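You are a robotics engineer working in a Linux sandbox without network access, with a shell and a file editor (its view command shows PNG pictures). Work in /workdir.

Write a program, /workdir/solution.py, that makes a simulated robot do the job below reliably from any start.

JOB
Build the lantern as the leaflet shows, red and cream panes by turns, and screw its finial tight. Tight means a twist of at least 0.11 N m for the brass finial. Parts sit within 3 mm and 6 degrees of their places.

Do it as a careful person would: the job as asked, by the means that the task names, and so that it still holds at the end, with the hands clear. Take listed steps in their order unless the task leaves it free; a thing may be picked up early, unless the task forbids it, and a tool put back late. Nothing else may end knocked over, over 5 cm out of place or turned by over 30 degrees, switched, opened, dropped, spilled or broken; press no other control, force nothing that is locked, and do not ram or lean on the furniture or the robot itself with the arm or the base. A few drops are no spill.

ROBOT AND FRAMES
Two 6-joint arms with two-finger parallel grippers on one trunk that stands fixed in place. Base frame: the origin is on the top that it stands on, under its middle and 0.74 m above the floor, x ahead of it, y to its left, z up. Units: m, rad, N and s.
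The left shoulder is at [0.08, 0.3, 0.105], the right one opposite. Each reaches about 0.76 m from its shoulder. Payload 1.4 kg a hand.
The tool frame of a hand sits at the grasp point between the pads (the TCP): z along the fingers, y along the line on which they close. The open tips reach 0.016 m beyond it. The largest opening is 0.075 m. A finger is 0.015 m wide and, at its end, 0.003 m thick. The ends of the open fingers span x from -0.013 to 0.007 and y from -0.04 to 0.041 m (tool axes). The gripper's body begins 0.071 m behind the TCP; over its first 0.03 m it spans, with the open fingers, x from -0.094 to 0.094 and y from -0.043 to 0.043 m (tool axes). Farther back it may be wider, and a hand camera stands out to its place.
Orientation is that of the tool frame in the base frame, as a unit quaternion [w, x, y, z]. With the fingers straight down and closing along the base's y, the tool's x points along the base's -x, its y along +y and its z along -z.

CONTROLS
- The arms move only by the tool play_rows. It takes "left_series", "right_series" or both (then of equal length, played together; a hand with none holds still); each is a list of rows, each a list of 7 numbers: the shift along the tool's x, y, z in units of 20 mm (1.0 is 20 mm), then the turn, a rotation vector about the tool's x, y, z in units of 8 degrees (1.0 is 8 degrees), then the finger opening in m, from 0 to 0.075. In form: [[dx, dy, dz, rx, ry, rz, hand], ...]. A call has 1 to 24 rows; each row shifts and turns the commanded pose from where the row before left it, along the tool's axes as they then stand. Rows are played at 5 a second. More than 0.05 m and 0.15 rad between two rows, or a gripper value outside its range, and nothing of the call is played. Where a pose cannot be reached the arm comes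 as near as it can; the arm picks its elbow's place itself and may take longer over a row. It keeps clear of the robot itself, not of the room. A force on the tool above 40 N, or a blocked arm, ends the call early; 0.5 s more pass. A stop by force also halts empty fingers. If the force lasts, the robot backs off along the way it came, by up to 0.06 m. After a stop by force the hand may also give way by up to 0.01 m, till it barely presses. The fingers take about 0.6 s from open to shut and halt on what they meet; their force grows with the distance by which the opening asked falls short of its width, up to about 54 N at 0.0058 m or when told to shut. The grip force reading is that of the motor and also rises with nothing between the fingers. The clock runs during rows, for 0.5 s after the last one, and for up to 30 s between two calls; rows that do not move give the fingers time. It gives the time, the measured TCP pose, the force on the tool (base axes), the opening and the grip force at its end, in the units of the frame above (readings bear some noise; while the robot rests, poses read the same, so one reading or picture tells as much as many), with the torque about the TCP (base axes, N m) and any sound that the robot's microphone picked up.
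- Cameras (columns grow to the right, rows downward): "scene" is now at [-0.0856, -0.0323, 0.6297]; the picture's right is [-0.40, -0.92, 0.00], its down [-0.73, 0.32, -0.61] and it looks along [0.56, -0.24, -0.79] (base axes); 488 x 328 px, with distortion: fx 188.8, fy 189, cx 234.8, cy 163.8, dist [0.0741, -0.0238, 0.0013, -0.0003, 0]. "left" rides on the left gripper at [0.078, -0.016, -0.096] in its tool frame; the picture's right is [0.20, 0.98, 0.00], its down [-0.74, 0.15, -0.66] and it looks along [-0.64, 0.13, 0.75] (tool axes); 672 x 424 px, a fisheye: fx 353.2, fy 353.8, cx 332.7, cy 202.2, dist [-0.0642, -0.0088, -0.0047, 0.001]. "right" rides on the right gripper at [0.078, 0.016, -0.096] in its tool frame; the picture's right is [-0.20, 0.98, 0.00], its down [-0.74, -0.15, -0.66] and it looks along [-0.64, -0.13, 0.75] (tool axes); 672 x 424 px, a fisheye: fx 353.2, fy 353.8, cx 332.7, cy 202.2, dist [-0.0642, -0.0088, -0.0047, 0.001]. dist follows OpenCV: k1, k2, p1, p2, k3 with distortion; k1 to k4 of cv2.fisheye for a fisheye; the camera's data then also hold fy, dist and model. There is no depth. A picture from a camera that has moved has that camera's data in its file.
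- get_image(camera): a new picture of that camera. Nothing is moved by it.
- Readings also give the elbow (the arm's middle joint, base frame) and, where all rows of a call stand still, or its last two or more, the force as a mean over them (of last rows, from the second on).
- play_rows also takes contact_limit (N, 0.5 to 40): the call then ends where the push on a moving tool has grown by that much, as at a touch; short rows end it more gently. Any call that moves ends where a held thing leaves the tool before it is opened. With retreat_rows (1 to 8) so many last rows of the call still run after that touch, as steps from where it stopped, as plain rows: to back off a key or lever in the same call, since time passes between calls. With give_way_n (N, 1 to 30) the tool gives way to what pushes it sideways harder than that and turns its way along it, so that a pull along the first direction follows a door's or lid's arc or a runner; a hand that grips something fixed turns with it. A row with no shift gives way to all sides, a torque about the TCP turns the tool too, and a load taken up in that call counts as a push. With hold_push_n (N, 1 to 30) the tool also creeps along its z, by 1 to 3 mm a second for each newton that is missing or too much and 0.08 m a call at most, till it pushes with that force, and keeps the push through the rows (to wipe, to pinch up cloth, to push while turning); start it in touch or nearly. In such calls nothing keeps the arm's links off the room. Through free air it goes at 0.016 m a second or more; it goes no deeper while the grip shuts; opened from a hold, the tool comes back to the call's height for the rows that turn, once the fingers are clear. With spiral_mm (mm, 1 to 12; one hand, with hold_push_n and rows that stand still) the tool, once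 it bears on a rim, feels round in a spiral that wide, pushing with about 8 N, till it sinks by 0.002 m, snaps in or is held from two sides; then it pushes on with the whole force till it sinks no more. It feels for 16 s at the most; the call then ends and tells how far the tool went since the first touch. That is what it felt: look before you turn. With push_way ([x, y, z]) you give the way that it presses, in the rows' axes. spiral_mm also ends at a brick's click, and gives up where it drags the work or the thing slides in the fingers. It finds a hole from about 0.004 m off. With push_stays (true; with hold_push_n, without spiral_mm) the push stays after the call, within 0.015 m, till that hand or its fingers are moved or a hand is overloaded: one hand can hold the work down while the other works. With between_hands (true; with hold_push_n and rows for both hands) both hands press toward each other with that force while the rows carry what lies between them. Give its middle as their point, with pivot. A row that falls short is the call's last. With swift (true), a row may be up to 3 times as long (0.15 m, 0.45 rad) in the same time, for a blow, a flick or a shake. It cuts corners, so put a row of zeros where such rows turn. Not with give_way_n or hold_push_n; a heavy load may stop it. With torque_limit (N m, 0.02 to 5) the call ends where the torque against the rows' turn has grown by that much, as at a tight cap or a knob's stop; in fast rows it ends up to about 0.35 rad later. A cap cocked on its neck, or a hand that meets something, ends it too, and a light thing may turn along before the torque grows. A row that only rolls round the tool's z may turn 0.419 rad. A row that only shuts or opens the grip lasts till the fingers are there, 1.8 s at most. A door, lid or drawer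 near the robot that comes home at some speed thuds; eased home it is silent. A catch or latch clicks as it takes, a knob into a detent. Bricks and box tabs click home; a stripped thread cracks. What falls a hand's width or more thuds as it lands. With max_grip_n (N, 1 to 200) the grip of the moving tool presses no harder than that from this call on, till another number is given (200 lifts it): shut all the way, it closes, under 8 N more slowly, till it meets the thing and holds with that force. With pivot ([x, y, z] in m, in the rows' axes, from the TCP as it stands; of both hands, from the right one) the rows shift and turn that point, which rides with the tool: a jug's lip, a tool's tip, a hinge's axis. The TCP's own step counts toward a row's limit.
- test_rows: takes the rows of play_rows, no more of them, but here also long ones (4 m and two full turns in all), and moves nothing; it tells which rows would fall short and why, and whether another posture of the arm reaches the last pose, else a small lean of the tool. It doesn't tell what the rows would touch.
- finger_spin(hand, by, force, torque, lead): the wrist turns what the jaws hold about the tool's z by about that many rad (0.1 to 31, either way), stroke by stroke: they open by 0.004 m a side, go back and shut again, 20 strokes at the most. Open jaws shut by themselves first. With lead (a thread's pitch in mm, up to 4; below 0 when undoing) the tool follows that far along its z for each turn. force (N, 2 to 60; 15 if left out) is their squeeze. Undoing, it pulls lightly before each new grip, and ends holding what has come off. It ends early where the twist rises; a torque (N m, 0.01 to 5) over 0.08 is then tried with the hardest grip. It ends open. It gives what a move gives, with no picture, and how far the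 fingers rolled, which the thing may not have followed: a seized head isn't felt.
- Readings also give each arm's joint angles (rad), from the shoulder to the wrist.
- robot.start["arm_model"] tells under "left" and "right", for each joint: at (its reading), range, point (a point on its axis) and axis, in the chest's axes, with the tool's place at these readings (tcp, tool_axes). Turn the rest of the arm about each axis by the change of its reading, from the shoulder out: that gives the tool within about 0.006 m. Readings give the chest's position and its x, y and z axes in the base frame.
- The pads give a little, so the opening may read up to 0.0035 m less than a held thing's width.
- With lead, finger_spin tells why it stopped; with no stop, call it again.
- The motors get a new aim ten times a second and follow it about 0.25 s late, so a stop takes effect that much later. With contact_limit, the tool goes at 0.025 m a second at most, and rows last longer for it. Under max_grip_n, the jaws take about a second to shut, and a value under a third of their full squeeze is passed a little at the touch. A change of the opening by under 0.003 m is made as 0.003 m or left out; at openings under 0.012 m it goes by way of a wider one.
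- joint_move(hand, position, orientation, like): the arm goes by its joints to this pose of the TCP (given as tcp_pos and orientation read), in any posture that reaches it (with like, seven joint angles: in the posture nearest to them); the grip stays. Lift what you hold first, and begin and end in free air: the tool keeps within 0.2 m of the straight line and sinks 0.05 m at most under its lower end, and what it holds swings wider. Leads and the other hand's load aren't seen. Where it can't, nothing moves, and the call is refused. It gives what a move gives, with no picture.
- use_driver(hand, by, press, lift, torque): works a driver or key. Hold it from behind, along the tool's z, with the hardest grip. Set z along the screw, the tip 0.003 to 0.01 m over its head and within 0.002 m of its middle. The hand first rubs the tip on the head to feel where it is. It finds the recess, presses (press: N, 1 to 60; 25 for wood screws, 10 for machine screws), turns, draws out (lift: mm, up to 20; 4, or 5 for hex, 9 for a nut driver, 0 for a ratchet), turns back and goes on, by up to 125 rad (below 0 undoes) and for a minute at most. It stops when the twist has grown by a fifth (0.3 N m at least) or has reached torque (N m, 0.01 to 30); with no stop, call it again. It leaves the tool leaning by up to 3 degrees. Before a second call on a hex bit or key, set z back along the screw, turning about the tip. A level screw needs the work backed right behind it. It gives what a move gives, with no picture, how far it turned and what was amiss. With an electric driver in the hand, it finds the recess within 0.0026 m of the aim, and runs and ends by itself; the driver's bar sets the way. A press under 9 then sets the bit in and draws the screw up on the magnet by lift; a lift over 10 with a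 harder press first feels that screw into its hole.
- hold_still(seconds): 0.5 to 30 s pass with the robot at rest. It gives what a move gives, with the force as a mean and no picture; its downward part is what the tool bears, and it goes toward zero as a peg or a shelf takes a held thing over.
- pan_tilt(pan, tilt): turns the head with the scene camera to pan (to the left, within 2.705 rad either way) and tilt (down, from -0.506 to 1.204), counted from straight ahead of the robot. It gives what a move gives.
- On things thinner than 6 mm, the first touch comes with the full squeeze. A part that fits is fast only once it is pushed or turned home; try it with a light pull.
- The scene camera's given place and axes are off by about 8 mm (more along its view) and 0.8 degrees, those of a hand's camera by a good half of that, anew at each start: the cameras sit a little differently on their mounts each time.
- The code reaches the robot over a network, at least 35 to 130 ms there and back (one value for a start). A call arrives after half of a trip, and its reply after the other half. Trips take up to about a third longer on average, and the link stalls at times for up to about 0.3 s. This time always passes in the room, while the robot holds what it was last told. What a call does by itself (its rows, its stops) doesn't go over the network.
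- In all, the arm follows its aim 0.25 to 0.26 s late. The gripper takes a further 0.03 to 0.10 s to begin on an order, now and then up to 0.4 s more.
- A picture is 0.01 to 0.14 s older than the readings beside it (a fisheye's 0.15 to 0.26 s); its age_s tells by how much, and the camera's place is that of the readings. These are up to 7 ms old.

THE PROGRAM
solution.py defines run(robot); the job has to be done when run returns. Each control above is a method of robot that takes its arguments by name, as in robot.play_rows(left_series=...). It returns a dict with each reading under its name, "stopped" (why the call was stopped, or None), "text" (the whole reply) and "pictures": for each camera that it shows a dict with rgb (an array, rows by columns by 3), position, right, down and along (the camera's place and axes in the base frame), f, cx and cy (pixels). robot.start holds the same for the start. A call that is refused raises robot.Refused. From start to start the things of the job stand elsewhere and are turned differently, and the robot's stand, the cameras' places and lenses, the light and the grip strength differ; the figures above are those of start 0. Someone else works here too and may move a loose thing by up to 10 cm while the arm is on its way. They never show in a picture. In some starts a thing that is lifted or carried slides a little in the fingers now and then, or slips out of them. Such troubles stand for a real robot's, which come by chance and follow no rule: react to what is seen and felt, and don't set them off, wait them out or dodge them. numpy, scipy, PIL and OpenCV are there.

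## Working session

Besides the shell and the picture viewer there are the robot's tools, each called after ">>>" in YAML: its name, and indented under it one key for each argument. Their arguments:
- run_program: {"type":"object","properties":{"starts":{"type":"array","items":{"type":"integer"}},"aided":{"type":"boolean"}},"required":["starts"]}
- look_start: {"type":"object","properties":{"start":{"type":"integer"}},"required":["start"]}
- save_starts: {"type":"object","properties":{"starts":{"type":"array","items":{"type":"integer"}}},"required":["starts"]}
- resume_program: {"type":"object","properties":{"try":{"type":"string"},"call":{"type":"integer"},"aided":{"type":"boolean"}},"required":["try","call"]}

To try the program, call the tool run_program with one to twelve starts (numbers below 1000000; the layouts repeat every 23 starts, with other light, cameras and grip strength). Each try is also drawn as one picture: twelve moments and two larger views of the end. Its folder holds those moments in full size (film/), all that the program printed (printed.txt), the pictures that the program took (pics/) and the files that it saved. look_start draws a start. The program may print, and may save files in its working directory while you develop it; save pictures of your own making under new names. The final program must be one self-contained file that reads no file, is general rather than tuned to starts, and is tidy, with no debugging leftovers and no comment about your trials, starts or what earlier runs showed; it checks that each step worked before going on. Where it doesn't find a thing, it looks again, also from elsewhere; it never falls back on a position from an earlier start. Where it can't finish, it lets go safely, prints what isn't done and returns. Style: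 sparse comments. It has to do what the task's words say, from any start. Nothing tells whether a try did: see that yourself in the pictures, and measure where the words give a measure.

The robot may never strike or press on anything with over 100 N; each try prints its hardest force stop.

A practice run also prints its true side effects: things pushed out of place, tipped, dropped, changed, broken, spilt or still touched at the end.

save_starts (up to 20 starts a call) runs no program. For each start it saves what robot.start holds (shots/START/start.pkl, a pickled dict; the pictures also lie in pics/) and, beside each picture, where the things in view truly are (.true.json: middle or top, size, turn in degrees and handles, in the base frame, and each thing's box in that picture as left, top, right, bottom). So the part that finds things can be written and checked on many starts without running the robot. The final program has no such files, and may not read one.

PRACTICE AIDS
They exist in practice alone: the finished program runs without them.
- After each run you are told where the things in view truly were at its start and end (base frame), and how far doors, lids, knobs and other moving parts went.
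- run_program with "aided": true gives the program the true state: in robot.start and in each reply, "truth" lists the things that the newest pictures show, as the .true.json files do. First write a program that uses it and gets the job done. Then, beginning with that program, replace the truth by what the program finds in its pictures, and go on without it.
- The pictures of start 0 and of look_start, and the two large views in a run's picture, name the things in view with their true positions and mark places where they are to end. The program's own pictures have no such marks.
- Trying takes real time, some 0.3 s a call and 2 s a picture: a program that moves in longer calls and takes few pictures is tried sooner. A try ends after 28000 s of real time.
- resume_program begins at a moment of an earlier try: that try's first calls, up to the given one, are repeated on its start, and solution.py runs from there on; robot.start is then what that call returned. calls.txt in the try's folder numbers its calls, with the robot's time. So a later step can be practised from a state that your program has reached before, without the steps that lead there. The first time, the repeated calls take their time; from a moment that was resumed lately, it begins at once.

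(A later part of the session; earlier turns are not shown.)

```bash
cd /workdir && cat src/i_build.py src/j_finial.py
```

```text
class Lost(Trouble):
    """A part is not where it was."""

    def __init__(self, part):
        super().__init__(f"the {part.name} is not where it was")
        self.part = part


NEARBY = np.r_[2 * MM, 2 * MM, 1.2 * MM, 0.3 * DEG, 0.3 * DEG, 0.6 * DEG]
SWAY = np.r_[2 * MM, 2 * MM, MM, 0.4 * DEG, 0.4 * DEG, 1.5 * DEG]
ORIGIN = np.zeros(3)


class Hand(Workplace):
    """Takes parts and seats them."""

    def best_spin(self, part, t, g):
        """The least effort of holding a part at a pose, and the turn of it that gives this."""
        grasp = GRASPS[part.name]
        room, shut = (Room(self.arm, self.solids(part), None, o) for o in (grasp.opening, grasp.width))
        return easiest([(0, s) for s in grasp.spins], lambda s: effort(room, shut, t @ s @ g, grasp.depth))

    def hold_for(self, part, target, holds=None, start=None):
        """The least effort of bringing a part to a target, and the hold that gives it."""
        def both_ends(g):
            cost = self.best_spin(part, part.pose if start is None else start, g)[0]
            return cost if np.isinf(cost) else cost + self.best_spin(part, target, g)[0]

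        return easiest(holds or GRASPS[part.name].holds, both_ends)

    def best_hold(self, part, target, holds=None):
        g = self.hold_for(part, target, holds)[1]
        if g is None:
            raise Trouble(f"the hand can't get at the {part.name}")
        return self.best_spin(part, part.pose, g)[1] @ g

    def see(self, part):
        """Looks at a loose part once more; gives how far it was off."""
        pic, before = self.arm.picture(), part.pose
        f = fit(pic, part.model, before, GRASPS[part.name].spread, WIDE, self.covers(pic, part))
        if f.match < 0.4:
            raise Lost(part)
        part.leave(f.pose)
        return length(gap(before, f.pose)[:3])

    def lantern(self):
        """The base with what is built on it."""
        m = Model().include(BASE, np.eye(4))
        for part in self.parts:
            if part.host is self.base and part.name in ("post", "roof"):
                m.include(part.model, part.place)
            elif part.host is self.base:
                m.solids += [moved_solid(s, part.place) for s in part.model.solids]
        return m

    def see_lantern(self, pic):
        built = [p for p in self.parts if self.base in (p, p.host)]
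        f = fit(pic, self.lantern(), level(self.base.pose), NEARBY, WIDE, self.covers(pic, *built))
        if f.seen > 40 and f.match < 0.45:
            raise Lost(self.base)
        if f.seen > 40:
            self.base.leave(f.pose)

    def see_held(self, pic, least=0.0):
        """Finds how the part lies in the fingers; a change under least doesn't count."""
        part, t = self.held, pic.tool @ self.in_hand
        others = self.solids() + [s for p in self.parts if p.host is part for s in p.solids()]
        f = fit(pic, part.model, t, between_pads(self.in_hand, 0.03 * DEG), WIDE, others)
        f = fit(pic, part.model, t, between_pads(self.in_hand, 0.2 * DEG), (1.5, 1.5), others, f.pose)
        if f.seen > 20 and f.match > 0.4 and length(gap(t, f.pose)[:3]) > least:
            self.in_hand = inv(pic.tool) @ f.pose

    def check_grip(self):
        if abs(self.arm.width - GRASPS[self.held.name].width) > 0.003:
            part, self.held, self.arm.load = self.held, None, 0.0
            raise Lost(part)

    def take(self, part, g):
        arm, grasp = self.arm, GRASPS[part.name]
        self.open_to(grasp.opening)
        self.travel(way_out(arm, part.pose @ g)[-1])
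        self.see(part)
        arm.sync()
        way_in = way_out(arm, part.pose @ g)[1::-1] + [shifted(part.pose @ g, Z * 0.001)]
        arm.follow([arm.motors(t)[0] for t in way_in], pace=0.25, rest=0)
        arm.steer(ORIGIN, (part.pose @ g)[:3, 3], [MM, 1.2 * MM, 1.5 * MM])
        arm.play([], rest=2)
        self.see(part)
        arm.grip(0, max_grip_n=grasp.force, rest=6)
        self.held, self.in_hand = part, squeezed(inv(arm.tool) @ part.pose, part.name == "pane")
        self.check_grip()
        arm.load = grasp.weight
        arm.slide(shifted(arm.tool, Z * (grasp.depth + 0.006)), step=0.004, pace=0.15)
        self.check_grip()
        if part.name != "pane":
            self.see_held(arm.picture())

    def let_go(self, t, host=None):
        arm, grasp = self.arm, GRASPS[self.held.name]
        arm.load = 0.0
        arm.relax()
        arm.grip(grasp.width + 0.004, rest=6)
        arm.grip(grasp.opening - 0.004, rest=2)
        self.held.leave(t, host)
        self.held = None
        arm.follow([arm.motors(t)[0] for t in way_out(arm, arm.tool)], pace=0.3)

    def set_down(self, t):
        """Puts what the hand holds on the table."""
        arm = self.arm
        self.travel(shifted(t @ inv(self.in_hand), Z * 0.018))
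        self.check_grip()
        arm.slide(shifted(t @ inv(self.in_hand), Z * 0.002), step=0.004, pace=0.15, rest=0)
        arm.lower(self.in_hand[:3, 3], t[2, 3] - 0.006)
        self.let_go(arm.tool @ self.in_hand)

    def see_roof(self, pic):
        f = fit(pic, ROOF, self.roof.pose, SWAY, WIDE, self.covers(pic, self.roof, self.base, *self.posts, *self.panes))
        if f.seen < 40 or f.match < 0.45:
            raise Lost(self.base)
        self.roof.leave(inv(self.base.pose) @ f.pose, self.base)

    def put(self, seat, host):
        """Brings what the hand holds to its seat on a host, and taps until it sinks in."""
        arm, part, grasp = self.arm, self.held, GRASPS[self.held.name]
        seat = seat @ self.best_spin(part, host.pose @ seat, inv(self.in_hand))[1]
        see_host = self.see_roof if host is self.roof else self.see_lantern

        def over(height, aside=ORIGIN):
            return shifted(host.pose @ seat @ inv(self.in_hand), Z * height + aside)

        outwards = unit(host.pose[:3, :3] @ seat[:3, 3] * [1, 1, 0])
        outside = outwards * (0.026 - 0.008 * outwards @ over(0)[:3, 1]) if part.name == "pane" else 0.006 * Z
        self.travel(eased(arm, over(grasp.depth + 0.005, outside)))
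        self.check_grip()
        if part is not self.roof:
            pic = arm.picture()
            see_host(pic)
            self.see_held(pic, 0.0 if part.name == "pane" else 1.5 * MM)
        arm.sync()
        search, tip = Search(grasp.play), self.in_hand[:3, 3]
        across = unit(over(0)[:3, 1] * [1, 1, 0])
        axes = np.array([across, np.cross(Z, across)])

        def rim():
            return (host.pose @ seat)[:3, 3] + Z * grasp.depth

        def aim(aside):
            return arm.steer(tip, rim() + aside + 0.0035 * arm.arc(rim()), np.r_[grasp.play / 2, 1.6 * MM])

        for tap in range(30):
            aside = search.best() @ axes
            arm.slide(over(grasp.depth + 0.004, aside), pace=0.15, rest=0)
            if part is self.roof:
                arm.settle(over(grasp.depth + 0.0035, aside))
            elif tap % 8 == 0:
                aim(aside)
                arm.play([], rest=2)
                see_host(arm.picture())
            self.check_grip()
            if not aim(aside):
                arm.sync()
                continue
            here = apply(arm.tool, tip) - rim()
            if (arm.lower(tip, rim()[2] - min(0.005, 0.6 * grasp.depth))
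                    and length((apply(arm.tool, tip) - rim())[:2]) < 0.007):
                break
            search.missed(axes @ (here - arm.arc(rim()) * here[2]))
        else:
            raise Trouble(f"the {part.name} doesn't go in")
        if part is not self.finial:
            arm.slide(over(-0.001, (apply(arm.tool, tip) - rim()) * [1, 1, 0]), step=0.002, pace=0.08, rest=0)
            arm.lower(tip, rim()[2] - grasp.depth - 0.003)
        self.let_go(seat, host)
        see_host(arm.picture())


class Builder(Hand):
    def handy_place(self):
        """A free place for the base at which the hand reaches all its seats with ease."""
        now, options = level(self.base.pose), []
        room = Room(self.arm, self.solids(self.base, self.candle))
        for radius, around in itertools.product(np.arange(0.23, 0.305, 0.01), np.arange(-40, 50, 2) * DEG):
            t = same_turn(flat(*(shoulder("right") + radius * bearing(around))[:2], around), now)
            clear = room.gaps(moved_balls(BASE.balls, t), table=False).min()
            options.append((abs(radius - 0.27) + 0.1 * length(gap(now, t)[:3]) + 3 * max(0.0, 0.03 - clear)
                            + max(0.0, 0.22 - length(gap(t, self.roof.pose)[:2])), t))
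        return min(options, key=lambda o: o[0])[1]

    def draw_base_near(self):
        target = self.handy_place()
        self.take(self.base, self.best_hold(self.base, target))
        self.set_down(target)
        self.base.leave(level(self.base.pose))
        self.see(self.base)

    def install(self, part, seat):
        g = self.best_hold(part, self.base.pose @ seat)
        if part is self.roof:
            self.open_to(OPEN)
            self.travel(shifted(self.base.pose @ seat @ self.best_spin(part, self.base.pose @ seat, g)[1] @ g, Z * 0.016))
            self.see_lantern(self.arm.picture())
        self.take(part, g)
        self.put(seat, self.base)

    def far_first(self, places):
        return sorted(places, key=lambda t: -radius_from("right", (self.base.pose @ t)[:3, 3]))

    def steps(self):
        yield self.install, self.candle, pose(Z * FLOOR)
        yield (self.draw_base_near,)
        posts = sorted(self.posts, key=lambda p: p.pose[1, 3] + 0.3 * p.pose[0, 3])
        for post, seat in zip(posts, self.far_first([socket_place(k) for k in range(6)])):
            yield self.install, post, seat
        for model, first in ((RED, 0), (CREAM, 1)):
            panes = [p for p in self.panes if p.model is model]
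            for pane, seat in zip(panes, self.far_first([slot_place(k) for k in range(first, 6, 2)])):
                yield self.install, pane, seat
        yield self.install, self.roof, pose(Z * ROOF_Z)


# ---------------------------------------------------------------- the finial

EAVE = BASE_R * np.cos(30 * DEG)
UNKNOWN_ARM = np.r_[[18 * MM] * 3, [4 * DEG] * 3]
PINCHES = [spin(side) @ pose((EAVE + 0.008, 0, 0.015), hand_axes(np.pi, 90 * DEG)) @ spin(roll)
           for side in range(30, 360, 60) for roll in (-90, 90)]
FROM_ABOVE = [(0, spin(s) @ hold(0.014, 90, 0.008) @ spin(roll)) for s in (0,) for roll in (0, 180)]
TURNING = hold(0.02, 44, 0.005)
THREAD, TIGHT = 0.0065, 0.21


def backed(tool, back, aside=0.0):
    return tool @ pose((aside, 0, -back))


class Fitter(Builder):
    def steady_roof(self):
        """The frame sways, so the left hand holds the roof by its eave while the finial is turned."""
        self.open_to(OPEN)
        self.travel(reaching("right", 0.25, bearing_from("right", self.base.pose[:3, 3]) / DEG - 55, 0.2, 0, 15))
        self.change_hands()
        try:
            arm, room = self.arm, Room(self.arm, self.solids(), None, 0.024)
            pinch = easiest([(0, self.roof.pose @ g) for g in PINCHES], lambda t: strain(room, [t, backed(t, 0.11, 0.02)]))[1]
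            if pinch is None:
                raise Trouble("the left hand can't get at the roof")
            pics, seen = [arm.picture(18)], []
            for back, aside in ((0.11, 0.02), (0.08, 0.02), (0.03, 0.0)):
                self.travel(backed(pinch, back, aside))
                pic = arm.picture(10)
                f = hunt(pic, self.lantern(), self.base.pose, pic.pose, UNKNOWN_ARM / (3 if seen else 1))
                if f.seen < 120 or f.match < 0.45:
                    raise Lost(self.base)
                pics, seen = pics + [pic], seen + [(pic, f)]
                place, = calibrate(arm, [seen], camera_on_hand(pics))
                arm.origin = level(self.base.pose) @ inv(place) @ arm.origin
            self.open_to(0.024)
            arm.sync()
            for back in (0.02, 0.0):
                arm.slide(backed(pinch, back), step=0.004, pace=0.15, rest=0)
                arm.settle(backed(pinch, back))
                arm.play([], rest=2)
                pic = arm.picture()
                f = fit(pic, self.lantern(), self.base.pose, NEARBY, WIDE)
                arm.origin = self.base.pose @ inv(f.pose) @ arm.origin
            arm.grip(0, max_grip_n=50, rest=6)
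        finally:
            self.change_hands()

    def release_roof(self):
        self.change_hands()
        try:
            self.arm.relax()
            self.arm.grip(0.009, rest=6)
            self.arm.grip(0.022, rest=2)
            self.arm.slide(backed(self.arm.tool, 0.05), step=0.005, pace=0.2, rest=0)
            self.travel(reaching("left", 0.24, 10, 0.225, 0, 19))
        finally:
            self.change_hands()

    def fetch_finial(self):
        """Takes the finial so that it can be stood on its stud; it may have to be laid another way first."""
        finial, seat = self.finial, self.roof.pose @ pose(Z * (HUB_TOP + THREAD))
        if np.isinf(self.hold_for(finial, seat)[0]):
            now, options = apply(finial.pose, Z * 0.014), []
            for radius, around, yaw in itertools.product(np.arange(0.2, 0.38, 0.03), range(-80, 40, 8), (-80, 80)):
                p = shoulder("right") + radius * bearing(around * DEG)
                options.append((20 * length((p - now)[:2]), lying(p, (around + yaw) * DEG, FINIAL_R, 0.014)))
            room = Room(self.arm, self.solids(finial))

            def trial(t):
                if room.gaps(moved_balls(FINIAL.balls, t), table=False).min() < 0.03:
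                    return np.inf
                return self.hold_for(finial, t, FROM_ABOVE)[0] + self.hold_for(finial, seat, start=t)[0]

            target = easiest(options, trial)[1]
            if target is None:
                raise Trouble("the hand can't get at the finial")
            self.take(finial, self.best_hold(finial, target, FROM_ABOVE))
            self.set_down(target)
            self.see(finial)
        self.take(finial, self.best_hold(finial, seat))

    def set_finial(self):
        self.fetch_finial()
        self.put(pose(Z * (HUB_TOP + THREAD)), self.roof)

    def see_finial(self):
        """How far the finial stands above the hub."""
        pic = self.arm.picture()
        self.see_roof(pic)
        f = fit(pic, FINIAL, self.finial.pose, np.r_[0.5 * MM, 0.5 * MM, 2 * MM, [0.3 * DEG] * 3], WIDE)
        if f.match > 0.35:
            self.finial.leave(pose(Z * max(HUB_TOP, (inv(self.roof.pose) @ f.pose)[2, 3])), self.roof)
        return self.finial.place[2, 3] - HUB_TOP

    def round_finial(self, yaw):
        p = apply(self.base.pose, Z * (ROOF_Z + 0.001 + self.finial.place[2, 3]))
        return flat(p[0], p[1], bearing_from("right", p) + yaw * DEG, p[2]) @ TURNING

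    def swing_to(self, yaw, **options):
        now = wrap(heading(self.arm.tool[:3, 2]) - heading(self.round_finial(0)[:3, 2])) / DEG
        yaws = np.linspace(now, yaw, 2 + int(abs(yaw - now) / 4.5))[1:]
        return self.arm.follow([self.arm.motors(self.round_finial(y))[0] for y in yaws], rest=0, **options)

    def stroke(self, start, end, pace):
        """Turns the finial by one swing of the wrist; true where the twist stops it."""
        arm = self.arm
        self.swing_to(start)
        arm.steer(ORIGIN, self.round_finial(start)[:3, 3], [MM, 1.5 * MM, 1.5 * MM])
        held = abs(arm.grip(0, max_grip_n=28, rest=5) - 2 * FINIAL_R) < 0.004
        stopped = held and not self.swing_to(end, pace=pace, torque_limit=TIGHT) and "torque" in arm.reply["stopped"]
        arm.relax()
        arm.grip(0.042, rest=3)
        if not held:
            raise Lost(self.finial)
        return stopped

    def screw_finial(self):
        self.open_to(0.042)
        self.travel(self.round_finial(30))
        stops = 0
        for n in range(60):
            if stops or n % 4 == 0:
                self.arm.sync()
                left = self.see_finial()
            if stops and left > 0.001:
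                self.stroke(-40, 52, 0.5)
                stops = 0
            stops = stops + 1 if self.stroke(54, -42, 1.0 if left > 0.0018 else 0.5) else 0
            if stops == 2:
                break
        self.arm.follow([self.arm.motors(t)[0] for t in way_out(self.arm, self.arm.tool)], pace=0.3)
        if stops < 2:
            raise Trouble("the finial doesn't come tight")
```

```bash
cd /workdir && cat dev/hooks.py dev/trace.py dev/fin.py dev/p2.py dev/p13.py dev/p14.py tools/core.py tools/st.py tools/panes.py tools/pe.py tools/fits.py tools/brief.py
```

```text
# ================================================================ development only
import pickle, time
np.set_printoptions(precision=4, suppress=True, linewidth=190)
LOG = []
REC = []
NAME = ['']
VERB = [True]
def tr(items, name): return [t for t in items if name in t['name']]
def dump():
    pickle.dump(LOG, open('log.pkl', 'wb')); pickle.dump(REC, open('rec.pkl', 'wb'))
def _picture(self, margin=4):
    r = self.robot.get_image(camera=self.side); d = dict(r['pictures'][self.side])
    d.update(name=NAME[0], cam=self.side, truth=r.get('truth'), q=self.q, slack=self.slack, g=self.width, errors=self.errors.copy(), origin=self.origin, time=self.reply['time_s'], rec=len(REC), fits=[])
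    LOG.append(d); self.truth = r.get('truth')
    pic = Picture(d); pic.q, pic.slack, pic.width = self.q, self.slack, self.width; pic.index = len(LOG) - 1
    self.place(pic, margin); return pic
Arm.picture = _picture
def scene(robot):
    r = robot.get_image(camera='scene'); d = dict(r['pictures']['scene']); d.update(name=NAME[0], cam='scene', truth=r.get('truth'), fits=[]); LOG.append(d); return r.get('truth')
_fit = fit
def fit(pics, model, guess, spread, *a, **k):
    f = _fit(pics, model, guess, spread, *a, **k)
    if NAME[0] != 'survey' and hasattr(pics, 'index') and not isinstance(pics, (list, tuple)):
        name = next((n for n, v in globals().items() if v is model), '?')
        LOG[pics.index]['fits'].append(dict(model=name, guess=guess, spread=spread, pose=f.pose, match=f.match, seen=f.seen, marks=f.marks[:, :3].astype(np.float32), hits=f.hits))
    return f
_read = Arm.read
def _logread(self, reply):
    _read(self, reply)
    extra = [l for l in reply['text'].split('\n') if l and not l.startswith(('time_s', 'left_', 'right_', 'chest', 'head pan', 'right joints allow', 'left joints allow'))]
    REC.append(dict(name=NAME[0], side=self.side, t=reply['time_s'], q=self.q, aim=getattr(self, 'aim', None), f=self.force, T=self.torque, g=self.width, gf=reply[self.side + '_grip_force'], tool=self.tool, extra=extra))
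    if VERB[0] and len(REC) > 2 and (extra or reply.get('stopped')): say('   [%s %.1f]' % (NAME[0], reply['time_s']), *extra)
Arm.read = _logread
def mm(v): return np.round(np.asarray(v) / MM, 1)
def six(d): return np.round(np.asarray(d) / np.r_[[MM] * 3, [DEG] * 3], 1)
def show(a, tag=''):
    t = a.tool
    print(tag, 't', a.reply['time_s'], 'p', mm(t[:3, 3]), 'aim-q', None if a.aim is None else np.round((a.aim - a.q) / DEG, 1), 'F', a.force, 'T', a.torque, 'g', a.width, a.reply[a.side + '_grip_force'])
def run(robot):
    try: probe(robot)
    finally: dump()
import traceback
OUT=open('trace.txt','w')
def say(*a): print(*a,file=OUT); OUT.flush()
CALLS=[0]
class Counted:
    def __init__(s,r): s.r=r; s.start=r.start; s.Refused=r.Refused
    def __getattr__(s,n):
        f=getattr(s.r,n)
        def g(**k):
            o=f(**k); CALLS[0]+=1; return o
        return g
MID={'base':.016,'candle':.032,'post':.073,'pane':.065,'roof':.034,'finial':.0205}
def truth_of(a,name,near,within=.06):
    c=[t for t in (getattr(a,'truth',None) or []) if t['name'].endswith(name) and length(np.array(t['centre'])-near)<within]
    return min(c,key=lambda t:length(np.array(t['centre'])-near)) if c else None
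def tcheck(w,part,t):
    p=apply(t,Z*MID[part.name]); u=truth_of(w.arm,part.name,p)
    if not u: return 'no truth'
    return 'true-est %s tilt %s/%.1f'%(mm(np.array(u['centre'])-p-OFF[0]),u['tilt'],lean(t)/DEG)
OFF=[np.zeros(3)]
LAST=[None]
_fit2=fit
def fit(*a,**k):
    LAST[0]=_fit2(*a,**k); return LAST[0]
def wrap_method(cls,name,before=None,after=None):
    f=getattr(cls,name)
    def g(self,*a,**k):
        b=before(self,*a,**k) if before else None
        try: r=f(self,*a,**k)
        except Trouble as e:
            if after:
                try: after(self,b,e,*a,**k)
                except Exception: pass
            raise
        if after: after(self,b,r,*a,**k)
        return r
    setattr(cls,name,g)
lf=lambda:'%.2f/%d'%(LAST[0].match,LAST[0].seen)
now=lambda a:'t%.0f c%d'%(a.reply['time_s'],CALLS[0])
def _take(w,part,g):
    NAME[0]='take '+part.name; say('TAKE',part.name,mm(part.pose[:2,3]),'tilt %d h %.3f'%(round(np.arccos(-g[2,2])/DEG),g[2,3]),now(w.arm))
wrap_method(Hand,'take',_take,lambda w,b,r,*a:say('  taken',r or '',w.arm.width,w.arm.reply['right_grip_force']))
wrap_method(Hand,'see',lambda w,p:p.pose,lambda w,b,r,p:say('  see',len(LOG)-1,six(gap(b,LAST[0].pose)),lf(),tcheck(w,p,LAST[0].pose)))
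def _sl(w,b,r,pic):
    u=truth_of(w.arm,'lantern base',w.base.pose[:3,3],.2)
    d=np.array(u['centre'])-apply(w.base.pose,Z*.016) if u else None
    if u and length(d)<.008: OFF[0]=d
    say('  lantern',pic.index,six(gap(b,LAST[0].pose)),lf(),'true-est',mm(d) if u else None)
wrap_method(Hand,'see_lantern',lambda w,p:w.base.pose,_sl)
wrap_method(Hand,'see_held',lambda w,p,*a:w.in_hand,lambda w,b,r,pic,*a:say('  held',pic.index,six(gap(pic.tool@b,LAST[0].pose)),lf(),'used' if b is not w.in_hand else 'kept',tcheck(w,w.held,pic.tool@w.in_hand)))
CUR={}
def _put(w,seat,host): NAME[0]='put '+w.held.name; CUR.update(w=w,seat=seat,part=w.held,host=host); say(' PUT',now(w.arm))
wrap_method(Hand,'put',_put,lambda w,b,r,seat,host:say('  DONE',r or '',tcheck(w,CUR['part'],host.pose@seat)))
def _steer(a,b,r,tip,goal,*x,**k):
    if not r: say('  steer failed',mm(goal-apply(a.tool,tip)),(a.q/DEG).round(),now(a))
wrap_method(Arm,'steer',None,_steer)
def _rel(a,tip):
    w=CUR['w']; c=unit(a.tool[:3,1]*[1,1,0]); return mm(np.array([c,np.cross(Z,c),Z])@(apply(a.tool,tip)-(CUR['host'].pose@CUR['seat'])[:3,3]))
def _lower(a,b,r,tip,h):
    if b is not None: say('  lower',b,'->',_rel(a,tip),r,'F',a.force[2],now(a))
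wrap_method(Arm,'lower',lambda a,tip,h:_rel(a,tip) if NAME[0].startswith('put') else None,_lower)
def save(w,fn):
    pickle.dump(dict(arms=[{k:getattr(a,k) for k in('errors','origin','doubt','slack','opening','load')} for a in sorted((w.arm,w.other),key=lambda a:a.side)],errors=w.arm.errors,slack=w.arm.slack,opening=w.arm.opening,fixed=w.fixed,off=OFF[0],held=w.parts.index(w.held) if w.held else None,in_hand=w.in_hand,
        parts=[(p.name,next(n for n,v in globals().items() if v is p.model),p.place,w.parts.index(p.host) if p.host else None) for p in w.parts]),open(fn,'wb'))
def restore(w,fn):
    d=pickle.load(open(fn,'rb')); w.arm.errors,w.arm.slack,w.arm.opening,w.fixed,OFF[0],w.in_hand=d['errors'],d['slack'],d['opening'],d['fixed'],d['off'],d['in_hand']
    w.arm.doubt=0.0
    if 'arms' in d:
        for a,v in zip((w.other,w.arm),d['arms']): a.__dict__.update(v)
    else: w.fixed=w.fixed[:-1]
    w.parts=[Part(n,globals()[m],t) for n,m,t,h in d['parts']]
    for p,(n,m,t,h) in zip(w.parts,d['parts']): p.host=None if h is None else w.parts[h]
    one=lambda n:[p for p in w.parts if p.name==n]
    w.base,w.roof,w.candle,w.finial=(one(n)[0] for n in('base','roof','candle','finial')); w.posts,w.panes=one('post'),one('pane')
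    w.held=None if d['held'] is None else w.parts[d['held']]; CALLS[0]=int(fn.split('_c')[-1].split('.')[0])
wrap_method(Hand,'see_roof',None,lambda w,b,r,pic:say('  roof',pic.index,six(gap(pose(Z*ROOF_Z),same_turn(w.roof.place,np.eye(4)))),lf()))
wrap_method(Fitter,'see_finial',None,lambda w,b,r:say('  gap',r if isinstance(r,Exception) else mm(r),lf(),ftruth(w),now(w.arm)))
wrap_method(Fitter,'stroke',None,lambda w,b,r,*a:r and say('  stroke',a,r,now(w.arm)))
def ftruth(w):
    u=[t for t in w.arm.truth if t['name']=='brass finial']; r=[t for t in w.arm.truth if t['name']=='lantern roof']
    return [(t['centre'],t['yaw'],t['tilt']) for t in u+r]
def rd(w,tag,top):
    a=w.arm; t=a.tool@w.in_hand
    lag=(a.aim-a.q-a.friction(a.q)[0])/DEG if a.aim is not None else np.zeros(6)
    say(tag,mm(t[:3,3]-top),'lean %.1f yaw %.1f'%(lean(t)/DEG,wrap(heading(a.tool[:3,2])-bearing_from('right',top))/DEG),'lag',lag.round(1),'F',a.force,'T',a.torque,a.width,now(a),a.reply['stopped'] or '')
def offs(robot):
    T=scene(robot); b=[t for t in T if t['name']=='lantern base']
    if not b: return 'no base'
    b=b[0]; B=flat(*b['centre'][:2],b['yaw']*DEG); out=['base %s %s'%(b['centre'][:2],b['yaw'])]
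    for t in T:
        for n,pl,h in(('post',socket_place,.073),('pane',slot_place,.065)):
            if t['name'].endswith(n) and 'model' not in t['name']:
                d=[apply(inv(B@pl(k)),t['centre'])-Z*h for k in range(6)]; k=np.argmin([length(x) for x in d]); out.append('%s%d %s %s'%(n[:2],k,(d[k]/MM).round().astype(int),t['tilt']))
        if t['name']=='lantern roof': out.append('roof %s yaw %.0f tilt %s'%((apply(inv(B),t['centre'])/MM).round(),wrap((t['yaw']-b['yaw'])*DEG,60*DEG)/DEG,t['tilt']))
    return ' | '.join(out)
def pinch(w,k,roll,back=0,depth=.010):
    return w.roof.pose@spin(30+60*k)@pose((BASE_R*np.cos(30*DEG)+.016-depth+back,0,.016),hand_axes(np.pi,90*DEG))@spin(roll)
def probe(robot):
    robot=Counted(robot); w=Fitter(robot); NAME[0]='survey'; done=0
    try:
        w.rise(); w.survey()
        for step,*args in itertools.chain(w.steps(),[(w.steady_roof,),(w.set_finial,),(w.screw_finial,),(w.release_roof,)]):
            NAME[0]=step.__name__; save(w,'state_c%d.pkl'%CALLS[0]); step(*args); done+=1
        save(w,'state_c%d.pkl'%CALLS[0]); say(offs(robot))
    except Exception as e:
        print('TROUBLE after',done,NAME[0],repr(e)); say(traceback.format_exc()); scene(robot); w.arm.picture()
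    print('steps',done,now(w.arm))
def probe(robot):
    robot=Counted(robot); w=Fitter(robot); NAME[0]='resume'
    restore(w,'/workdir/runs/022_start0/state_c660.pkl')
    try:
        for step in (w.steady_roof,w.set_finial,w.screw_finial,w.release_roof):
            NAME[0]=step.__name__; save(w,'state_c%d.pkl'%CALLS[0]); step()
        say(offs(robot))
    except Exception as e:
        print('TROUBLE',NAME[0],repr(e)); say(traceback.format_exc()); scene(robot); w.arm.picture()
    print(now(w.arm))
def probe(robot):
    robot=Counted(robot); w=Fitter(robot); NAME[0]='rel'; a=w.arm
    restore(w,'/workdir/runs/034_start2/state_c309.pkl'); a.opening=0.0
    B=level(w.base.pose); k=min(range(6),key=lambda k:length(((B@slot_place(k))[:3,3]-a.tool[:3,3])[:2])); S=B@slot_place(k)
    def T(tag):
        pic=a.picture(); b=[t for t in a.truth if t['name']=='lantern base'][0]; Bt=same_turn(flat(*b['centre'][:2],b['yaw']*DEG),B)
        p=[t for t in a.truth if t['name']=='red silk pane' and abs(t['centre'][2]-.084)<.008]
        say(tag,'tcp',mm(apply(inv(S),a.tool[:3,3])),'y',(S[:3,:3].T@a.tool[:3,1]).round(3),[(mm(apply(inv(Bt@slot_place(k)),t['centre'])),t['tilt']) for t in p],a.width,a.force,now(a))
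    try:
        a.play([],rest=2) if 0 else None
        T('down'); a.aim=None; a.relax(); T('relaxed')
        a.grip(.009,rest=6); T('9'); a.play([],rest=10); T('9 later')
        a.grip(.013,rest=4); T('13'); a.grip(.017,rest=4); T('17'); a.grip(.022,rest=4); T('22'); a.play([],rest=10); T('22 later')
        for n in range(3):
            a.grip(0,max_grip_n=10,rest=8); T('shut'); a.grip(.022,rest=4); T('22 at once'); a.play([],rest=10); T('later')
        for t in way_out(a,a.tool): a.follow([a.motors(t)[0]],pace=.3); T('up')
    except Exception as e:
        print('TROUBLE',NAME[0],repr(e)); say(traceback.format_exc())
    print(now(w.arm))
import sys,glob,pickle
sys.path.insert(0,'/workdir/tools')
for _f in sorted(glob.glob('/workdir/src/[a-y]_*.py')): exec(compile(open(_f).read(),_f,'exec'))
from logm import load,bright,rundir
from mont import mont
np.set_printoptions(precision=4,suppress=True,linewidth=190)
def draw(pic,items,scale=2,crop=True,text='',pad=12):
    im=cv2.resize(bright(pic.rgb[...,::-1]),None,fx=scale,fy=scale,interpolation=cv2.INTER_CUBIC); allu=[]
    cs,_=cv2.findContours(cv2.resize(pic.blind,None,fx=scale,fy=scale,interpolation=cv2.INTER_NEAREST),cv2.RETR_LIST,cv2.CHAIN_APPROX_NONE); cv2.drawContours(im,cs,-1,(255,100,0),1)
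    for it in items:
        if isinstance(it,Fit): u=pic.project(apply(it.pose,it.marks[:,:3])); h=it.hits
        else:
            mk=outline(pic,it[0],it[1]); u=pic.project(apply(it[1],mk[:,:3])); h=np.full(len(u),2)
        allu.append(u)
        for q,k in zip(u,h):
            x,y=np.rint((q+0.5)*scale-0.5).astype(int); cv2.circle(im,(int(x),int(y)),1 if scale>1.5 else 0,[(255,0,255),(0,255,0),(255,255,0)][int(k)],-1)
    if crop and len(allu) and len(np.vstack(allu)):
        u=np.vstack(allu); a=np.maximum((u.min(0)-pad)*scale,0).astype(int); b=((u.max(0)+pad)*scale).astype(int); im=im[a[1]:b[1],a[0]:b[0]]
    im=np.ascontiguousarray(im[::-1,::-1] if pic.fisheye else im)
    cv2.putText(im,text,(3,12),0,0.42,(0,255,255),1); return im
def tr(d,name): return [t for t in d['truth'] if t['name']==name]
class _R: pass
def offline_arm(side='right'):
    r=_R(); r.start={side+'_joint angles':[0,.4,0,1.3,1.3,1.5,0],side+'_contact_force':[0]*3,side+'_torque':[0]*3,side+'_gripper_width':.075}
    return Arm(r,side)
def picof(a,d,margin=5,own=False):
    if own: a.errors=d['errors']; a.origin=d.get('origin',np.eye(4))
    pic=Picture(d); pic.q,pic.slack,pic.width=d['q'],d.get('slack',0),d['g']; pic.d=d; a.place(pic,margin); return pic
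from core import *
def state(fn):
    d=pickle.load(open(fn,'rb')); w=Builder.__new__(Builder); w.arm=offline_arm(); w.robot=None
    w.arm.errors,w.arm.slack,w.arm.opening,w.fixed,w.in_hand=d['errors'],d['slack'],d['opening'],d['fixed'],d['in_hand']
    w.arm.doubt=0.0; w.other=offline_arm('left'); w.other.q=w.other.motors(reaching('left',.24,40,.225,0,19))[0]
    if 'arms' in d:
        for a,v in zip((w.other,w.arm),d['arms']): a.__dict__.update(v)
    else: w.fixed=w.fixed[:-1]
    w.parts=[Part(n,globals()[m],t) for n,m,t,h in d['parts']]
    for p,(n,m,t,h) in zip(w.parts,d['parts']): p.host=None if h is None else w.parts[h]
    one=lambda n:[p for p in w.parts if p.name==n]
    w.base,w.roof,w.candle,w.finial=(one(n)[0] for n in('base','roof','candle','finial')); w.posts,w.panes=one('post'),one('pane')
    w.held=None if d['held'] is None else w.parts[d['held']]; return w
def why(room,q):
    t,p,_=chain(room.arm.side,room.arm.links(q)); hand=moved_balls(room.balls,room.stand@t); p=apply(room.stand,p)
    b=np.vstack([hand,strung(p[1],p[2],8,.034)[2:],strung(p[2],p[3],8,.036),strung(p[3],p[4],3,.04)])
    d=np.maximum.reduceat(room.planes[:,:3]@b[:,:3].T-room.planes[:,3:],room.firsts)-b[:,3]; i,j=np.unravel_index(d.argmin(),d.shape)
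    return 'solid %d ball %d/%d %s at %s d %.4f own %.4f'%(i,j,len(hand),room.balls[j] if j<len(hand) else '',b[j],d.min(),min(beside(hand,p[1],p[2]),beside(hand,p[0]*[1,1,0],p[0]+.02*Z))-.046)
import sys; sys.path.insert(0,'/workdir/tools')
from core import *
for run in sys.argv[1:]:
    L=load(run); B=None; series={}
    for i,d in enumerate(L):
        T=d.get('truth') or []
        b=[t for t in T if t['name']=='lantern base']
        if b: B=flat(*b[0]['centre'][:2],b[0]['yaw']*DEG)
        for t in T:
            if t['name'].endswith('silk pane') and B is not None:
                e=[apply(inv(B@slot_place(k)),t['centre'])-Z*.065 for k in range(6)]; k=int(np.argmin([length(x) for x in e]))
                if length(e[k])<.009: series.setdefault(k,[]).append('%d:%+d'%(i,round(e[k][0]/MM))+("'"*t['tilt']))
    print(run)
    for k,s in series.items(): print(' ',k,' '.join(s[:16]),'...',s[-1])
import sys; sys.path.insert(0,'/workdir/tools')
from core import *
def true_base(L,i):
    b=[t for t in L[i]['truth'] if t['name']=='lantern base'][0]; B=flat(*b['centre'][:2],b['yaw']*DEG); P={}
    for d in L[62:95]:
        for t in d['truth'] or []:
            if t['name']=='lantern post':
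                e=[apply(inv(B@socket_place(k)),t['centre']) for k in range(6)]; k=int(np.argmin([length(x[:2]) for x in e]))
                if length(e[k][:2])<.002 and t['tilt']==0: P.setdefault(k,[]).append(t['centre'][:2])
    r=lambda x:np.concatenate([(flat(*x)@socket_place(k))[:2,3]-np.mean(v,0) for k,v in P.items()]+[x[:2]-b['centre'][:2],[(x[2]-b['yaw']*DEG)*.05]])
    return flat(*least_squares(r,[*b['centre'][:2],b['yaw']*DEG]).x)
def cases(run):
    L=load(run)
    for i,d in enumerate(L):
        fs=d.get('fits',[]); h=[f for f in fs if f['model'] in('RED','CREAM')]
        if d['name']=='put pane' and h and fs[0]['model']=='?':
            E=fs[0]['pose']; B=same_turn(true_base(L,i),E,60*DEG); c=apply(B@inv(E)@h[0]['guess'],Z*.065)
            u=min([t for t in d['truth'] if t['name'].endswith('silk pane')],key=lambda t:length(t['centre']-c))
            yield L,i,d,h,apply(E@inv(B),u['centre']),u
if __name__=='__main__':
  for run in sys.argv[1:]:
    for L,i,d,h,c,u in cases(run):
        p=picof(offline_arm(),d,4,own=True); s=np.sign(h[0]['guess'][:3,1]@p.tool[:3,0])*-1
        e=[(apply(inv(t),c)-Z*.065)*[s,s,1]/MM for t in (h[0]['guess'],h[-1]['pose'])]
        print(run,i,h[0]['model'][:3],'pre',e[0].round(1),'post',e[1].round(1),'tilt',u['tilt'],'pre lean %.1f'%(lean(h[0]['guess'])/DEG),s)
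import sys; sys.path.insert(0,'/workdir/tools')
from core import *
# fits.py run out cols scale idx[:x0,y0,x1,y1]...   draws logged fits
L=load(sys.argv[1]); a=offline_arm(); ims=[]; sc=float(sys.argv[4])
for arg in sys.argv[5:]:
    i,*b=arg.split(':'); d=L[int(i)]
    if d['cam']=='scene': im=cv2.resize(bright(d['rgb'][...,::-1]),None,fx=sc,fy=sc,interpolation=cv2.INTER_CUBIC)
    else:
        p=picof(offline_arm(d["cam"]),d,4,own=True); fs=[]; last={}
        for f in d.get('fits',[]): last[(f['model'],)+tuple((f['guess'][:2,3]/.02).round())]=f
        for f in last.values(): fs.append(Fit(f['pose'],0,0,f['match'],f['seen'],f['marks'].astype(float),f['hits']))
        im=draw(p,fs,sc,False)
    if b: x0,y0,x1,y1=(int(int(v)*sc) for v in b[0].split(',')); im=np.ascontiguousarray(im[y0:y1,x0:x1])
    cv2.putText(im,f"{i} {d['name']} "+' '.join('%s %.2f/%d'%(f['model'],f['match'],f['seen']) for f in d.get('fits',[])[-2:]),(3,13),0,.45,(0,255,255),1); ims.append(im)
mont(ims,sys.argv[2],int(sys.argv[3]),1)
import sys,re,glob
# one line per step: taps, notable events
for d in sys.argv[1:]:
  for f in sorted(glob.glob('/workdir/runs/%s*/trace.txt'%d)):
    print('==',f.split('/')[-2]); out=[]; cur=None
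    for l in open(f):
        l=l.rstrip()
        if l.startswith('TAKE'):
            cur=[l.split()[1][:4],0,0,l.split()[-1]]; out.append(cur)
        elif cur and l.startswith('  lower') and ' False' in l and not cur[2]: cur[1]+=1
        elif cur and l.startswith('  lower') and ' True' in l: cur[2]=1
        elif cur and 'steer failed' in l: cur.append('S')
        elif l.startswith('   [') and 'torque grew' not in l or l.startswith('!'): out.append([l[:170]])
        elif l.startswith('base ['): out.append(['\n'+l])
    print(' '.join(('%s%d%s'%(o[0],o[1],''.join(o[4:])) if len(o)>1 else '\n'+o[0]+'\n') for o in out).replace('\n\n','\n'))
```

```bash
cd /workdir && python3 tools/brief.py 034; grep -n -A14 "TAKE pane" runs/034_start11/trace.txt | cut -c1-170 | head -90
```

```text
== 034_start11
cand7 base0 post0 post0 post0 post0 post0 post0 pane0 pane0 pane0 pane0 pane0 pane17SSSSSSSSSS roof0 fini0 
base [0.33, -0.325] -126.0 | po0 [1 0 0] 0 | pa1 [ 0 -1  0] 0 | pa0 [0 0 0] 0 | po5 [0 1 0] 0 | pa3 [-1  0  0] 0 | po4 [0 1 0] 0 | pa4 [0 1 0] 0 | po3 [-1  1  0] 0 | pa5 [ 1 -1  0] 0 | roof [  1.  -1. 187.] yaw 0 tilt 0

== 034_start2
cand0 base0 post0 post0 post0 post0 post0 post0 pane0 pane0 pane1 pane4 pane0
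== 034_start3
cand0 base0 post0 post0 post0 post0 post0 post0 pane0 pane0 pane0 pane0 pane0 pane1 roof0 fini0 
base [0.32, -0.198] 82.0 | po1 [  0 -14   1] 12 | pa5 [-3 -1  0] 4 | po0 [  2 -11   0] 9 | pa4 [-4 -1  0] 4 | pa3 [ 4 -5  2] 7 | po2 [ -3 -14   1] 13 | pa0 [-4 -3  1] 4 | po3 [ -6 -11   1] 11 | pa1 [-4 -7  2] 7 | pa2 [-5 -8  3] 9 | roof [  7.   1. 188.] yaw -18 tilt 0

== 034_start5
cand0 base0 post0 post0 post0 post0 post0 post0 pane0 pane0 pane0 pane7 pane0 pane8 roof0 fini0 
base [0.304, -0.187] 85.0 | po3 [0 0 0] 0 | po4 [0 0 0] 0 | pa4 [ 0 -1  0] 0 | pa3 [ 0 -1  0] 0 | po2 [0 1 0] 0 | pa0 [-1  1  0] 0 | po1 [0 0 0] 0 | pa1 [-4  1  0] 4 | po0 [-1  0  0] 0 | pa2 [0 0 0] 0 | roof [ -0.   0. 187.] yaw -0 tilt 0

== 034_start7
cand0 base0 post0 post0 post0 post0 post0 post0 pane0 pane0 pane0 pane1S pane0 pane12SSSSSSSSSSSS roof0 fini0 fini0 
base [0.319, -0.222] 18.0 | po2 [ 0 -1  0] 0 | pa0 [1 0 0] 0 | po1 [ 1 -1  0] 0 | pa4 [4 0 0] 4 | po3 [-1 -1  0] 0 | pa1 [-4  0  0] 4 | po4 [ 0 -1  0] 0 | pa2 [-1  0  0] 0 | po5 [0 0 0] 0 | pa3 [-1 -1  0] 0 | roof [  1.   1. 187.] yaw -1 tilt 0

== 034_start8
cand0
105:TAKE pane [ 224.3 -485.1] tilt 20 h 0.122 t523 c402
106-  see 64 [ 0.9  0.5  0.7  0.   0.2 -0.2] 0.87/75 true-est [ 1.4 -1.8  1. ] tilt 0/0.2
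107-  see 65 [ 1.3  2.5  0.6 -0.  -0.1 -0.2] 0.88/83 true-est [ 0.2 -4.3  0.4] tilt 0/0.1
108-  taken  0.004 58.7
109- PUT t540 c413
110-  lantern 66 [-0.6  0.9 -0.8  0.1  0.3  0.1] 0.67/559 true-est [0.6 3.5 0. ]
111-  held 66 [ 0.3 -4.3  1.1 -1.   0.2 -0. ] 0.59/66 used true-est [-0.6  1.1 -1.9] tilt 0/1.0
112-  lantern 67 [-0.6 -1.  -0.4 -0.2  0.1 -0. ] 0.72/552 true-est [1.3 4.4 0.5]
113-  lower [ 0.8  0.1 16.1] -> [ 0.1 -0.3  5.1] True F -0.2 t563 c433
114-  lower [-0.7 -0.1  2.4] -> [-0.1 -0.6  2.8] False F 1.5 t568 c436
115-  lantern 68 [ 1.4  0.2  0.6  0.1 -0.2  0. ] 0.73/558 true-est [-0.   4.4 -0.1]
116-  DONE  true-est [-1.   0.9 -0.1] tilt 0/0.2
117:TAKE pane [ 269.3 -485.5] tilt 15 h 0.122 t574 c441
118-  see 69 [ 1.8 -0.5  0.7  0.   0.  -0.2] 0.85/80 true-est [ 0.9 -0.4  0.5] tilt 0/0.0
119-  see 70 [ 0.3  1.5  0.7 -0.1  0.  -0.2] 0.83/82 true-est [ 0.6 -1.9 -0.2] tilt 0/0.1
120-  taken  0.004 58.0
121- PUT t587 c449
122-  lantern 71 [ 0.1  0.8  0.3  0.1 -0.2  0.3] 0.76/507 true-est [-0.1  3.6 -0.4]
123-  held 71 [ 0.3 -1.8  0.2 -0.2  0.2 -0.1] 0.89/73 used true-est [1.6 0.1 0.2] tilt 0/0.4
124-  lantern 72 [-1.9  0.1 -0.3 -0.   0.4 -0. ] 0.75/509 true-est [ 1.6  3.3 -0.1]
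125-  lower [-0.3 -0.8 15.6] -> [-0.   0.5  6.7] True F 0.7 t612 c473
126-  lower [-0.4  0.7  0.6] -> [-0.3  0.6  0.2] False F 1.5 t616 c476
127-  lantern 73 [ 1.1 -1.   0.6 -0.  -0.2 -0.1] 0.73/517 true-est [ 0.7  4.4 -0.7]
128-  DONE  true-est [-1.  -0.2 -0.1] tilt 0/0.2
129:TAKE pane [ 314.3 -485.8] tilt 15 h 0.122 t623 c481
130-  see 74 [ 1.3 -0.4  0.4  0.   0.  -0.2] 0.79/81 true-est [ 0.7 -0.1  1.3] tilt 0/0.0
131-  see 75 [ 0.3  2.3  0.4 -0.1  0.1  0.1] 0.79/82 true-est [ 0.3 -2.5  0.8] tilt 0/0.2
132-  taken  0.004 58.2
133- PUT t639 c492
134-  lantern 76 [-0.9 -0.2 -0.1  0.   0.  -0.3] 0.72/555 true-est [ 1.6  4.5 -0.6]
135-  held 76 [ 0.1 -2.1  0.7 -0.2  0.3 -0. ] 0.75/71 used true-est [-0.4 -0.7 -1. ] tilt 0/0.4
136-  lantern 77 [ 0.   1.1 -0.7  0.1  0.1  0.3] 0.76/534 true-est [1.4 3.5 0.1]
137-  lower [-1.3 -0.5 15.7] -> [-0.3  0.8  4.8] True F 0.2 t669 c516
138-  lower [-0.2 -0.1  1.2] -> [-0.2  0.1  0.8] False F 3.1 t674 c520
139-  lantern 78 [ 0.7  0.1  0.2  0.  -0.1 -0.1] 0.72/550 true-est [ 0.7  3.5 -0. ]
140-  DONE  true-est [-0.6  0.1  0.1] tilt 0/0.2
141:TAKE pane [ 359.3 -486.2] tilt 15 h 0.122 t680 c525
142-  see 79 [ 0.7 -1.2  0.2 -0.   0.   0.1] 0.80/81 true-est [1.2 1.8 0.9] tilt 0/0.1
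143-  see 80 [ 1.4  0.4  0.1 -0.1  0.   0.2] 0.70/82 true-est [-0.1  1.4  0.8] tilt 0/0.1
144-  taken  0.004 58.1
145- PUT t698 c535
146-  lantern 81 [ 0.1 -0.2  0.4 -0.1 -0.  -0.1] 0.66/390 true-est [ 0.7  3.7 -0.4]
147-  held 81 [ 0.5 -0.9 -0.  -0.   0.  -0. ] 0.54/71 used true-est [-0.3  0.4  1.1] tilt 0/0.3
148-  lantern 82 [-0.1 -0.5  0.1 -0.1 -0.1  0.2] 0.71/357 true-est [ 0.8  4.1 -0.5]
149-  lower [-1.  -1.  16.4] -> [ 1.3 -0.   4. ] True F -1.4 t722 c553
150-  lower [ 1.1 -0.3 -0.8] -> [ 1.5 -0.2 -2.3] False F 0.9 t727 c557
151-  lantern 83 [-0.3  0.3 -0.1  0.1  0.1  0.1] 0.74/393 true-est [ 1.1  3.8 -0.4]
152-  DONE  true-est [-1.   0.9 -0.2] tilt 1/0.2
153:TAKE pane [ 404.3 -486.6] tilt 20 h 0.122 t733 c562
154-  see 84 [ 0.4 -2.1  0.1  0.   3.5 -0.8] 0.55/95 true-est [1.2 2.9 1.4] tilt 3/3.5
155-  see 85 [ 0.9  2.3  0.7 -0.2 -0.2  1.2] 0.64/81 true-est [0.4 0.4 0.8] tilt 3/3.3
156-  taken  0.004 58.1
157- PUT t749 c571
158-  lantern 86 [-0.3 -0.6  0.1 -0.2  0.2 -0.2] 0.60/352 true-est [ 1.4  4.4 -0.5]
159-  held 86 [-0.2 -1.7  0.7 -0.2  0.2 -0. ] 0.39/67 kept true-est [-1.3  0.5  0.8] tilt 0/0.1
160-  lantern 87 [ 0.4  1.4  0.2  0.2 -0.1  0.1] 0.66/331 true-est [ 1.   3.1 -0.7]
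161-  lower [-0.  -0.7 14.4] -> [-1.1  1.6  6.9] True F -0.1 t776 c595
162-  lower [-0.7  1.8  0.8] -> [-1.   1.3 -1.4] False F 3.2 t782 c600
163-  lantern 88 [-0.3 -0.4 -0.3  0.   0.1 -0.1] 0.58/419 true-est [ 1.3  3.4 -0.4]
164-  DONE  true-est [-2. -1. -0.] tilt 1/0.0
165:TAKE pane [ 449.3 -486.9] tilt 25 h 0.122 t788 c605
166-  see 89 [ 2.5 -1.   0.6 -0.  -0.1  0.6] 0.73/71 true-est [-0.9  2.5  0.9] tilt 0/0.1
167-  see 90 [-0.6  1.3  0.1 -0.1  0.1 -0.1] 0.68/80 true-est [-0.4  1.2  0.7] tilt 0/0.1
168-  taken  0.004 58.2
169- PUT t806 c618
170-  lantern 91 [-0.4 -0.1 -0.2  0.   0.1  0.4] 0.81/258 true-est [ 1.6  3.5 -0.2]
171-  held 91 [-0.2 -3.3  1.  -0.7  0.2  0. ] 0.62/60 used true-est [-1.2  2.5 -0.1] tilt 0/0.6
172-  lantern 92 [ 0.7 -0.4 -0.1 -0.1 -0.  -0.2] 0.62/286 true-est [ 1.   4.  -0.1]
173-  lower [ 1.5 -1.2 15.9] -> [ 0.8 -1.4 13.8] False F 2.4 t832 c642
174-  lower [ 0.9 -0.1 16.1] -> [ 0.7 -0.4 13.4] False F 4.6 t838 c649
175-  lower [ 1.9 -0.1 15.9] -> [ 1.5 -0.4 13.9] False F 2.9 t844 c656
176-  lower [ 0.4 -1.8 15.6] -> [-0.4 -1.4 12.5] False F 3.0 t854 c667
177-  lower [ 1.9 -2.4 16.3] -> [ 1.2 -2.  13.9] False F 2.4 t863 c677
178-  lower [ 1.3  0.7 15.9] -> [ 0.4 -0.3 13.5] False F 3.0 t873 c689
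179-  lower [ 0.3 -0.2 17. ] -> [ 0.1 -0.4 13.1] False F 2.9 t878 c694
```

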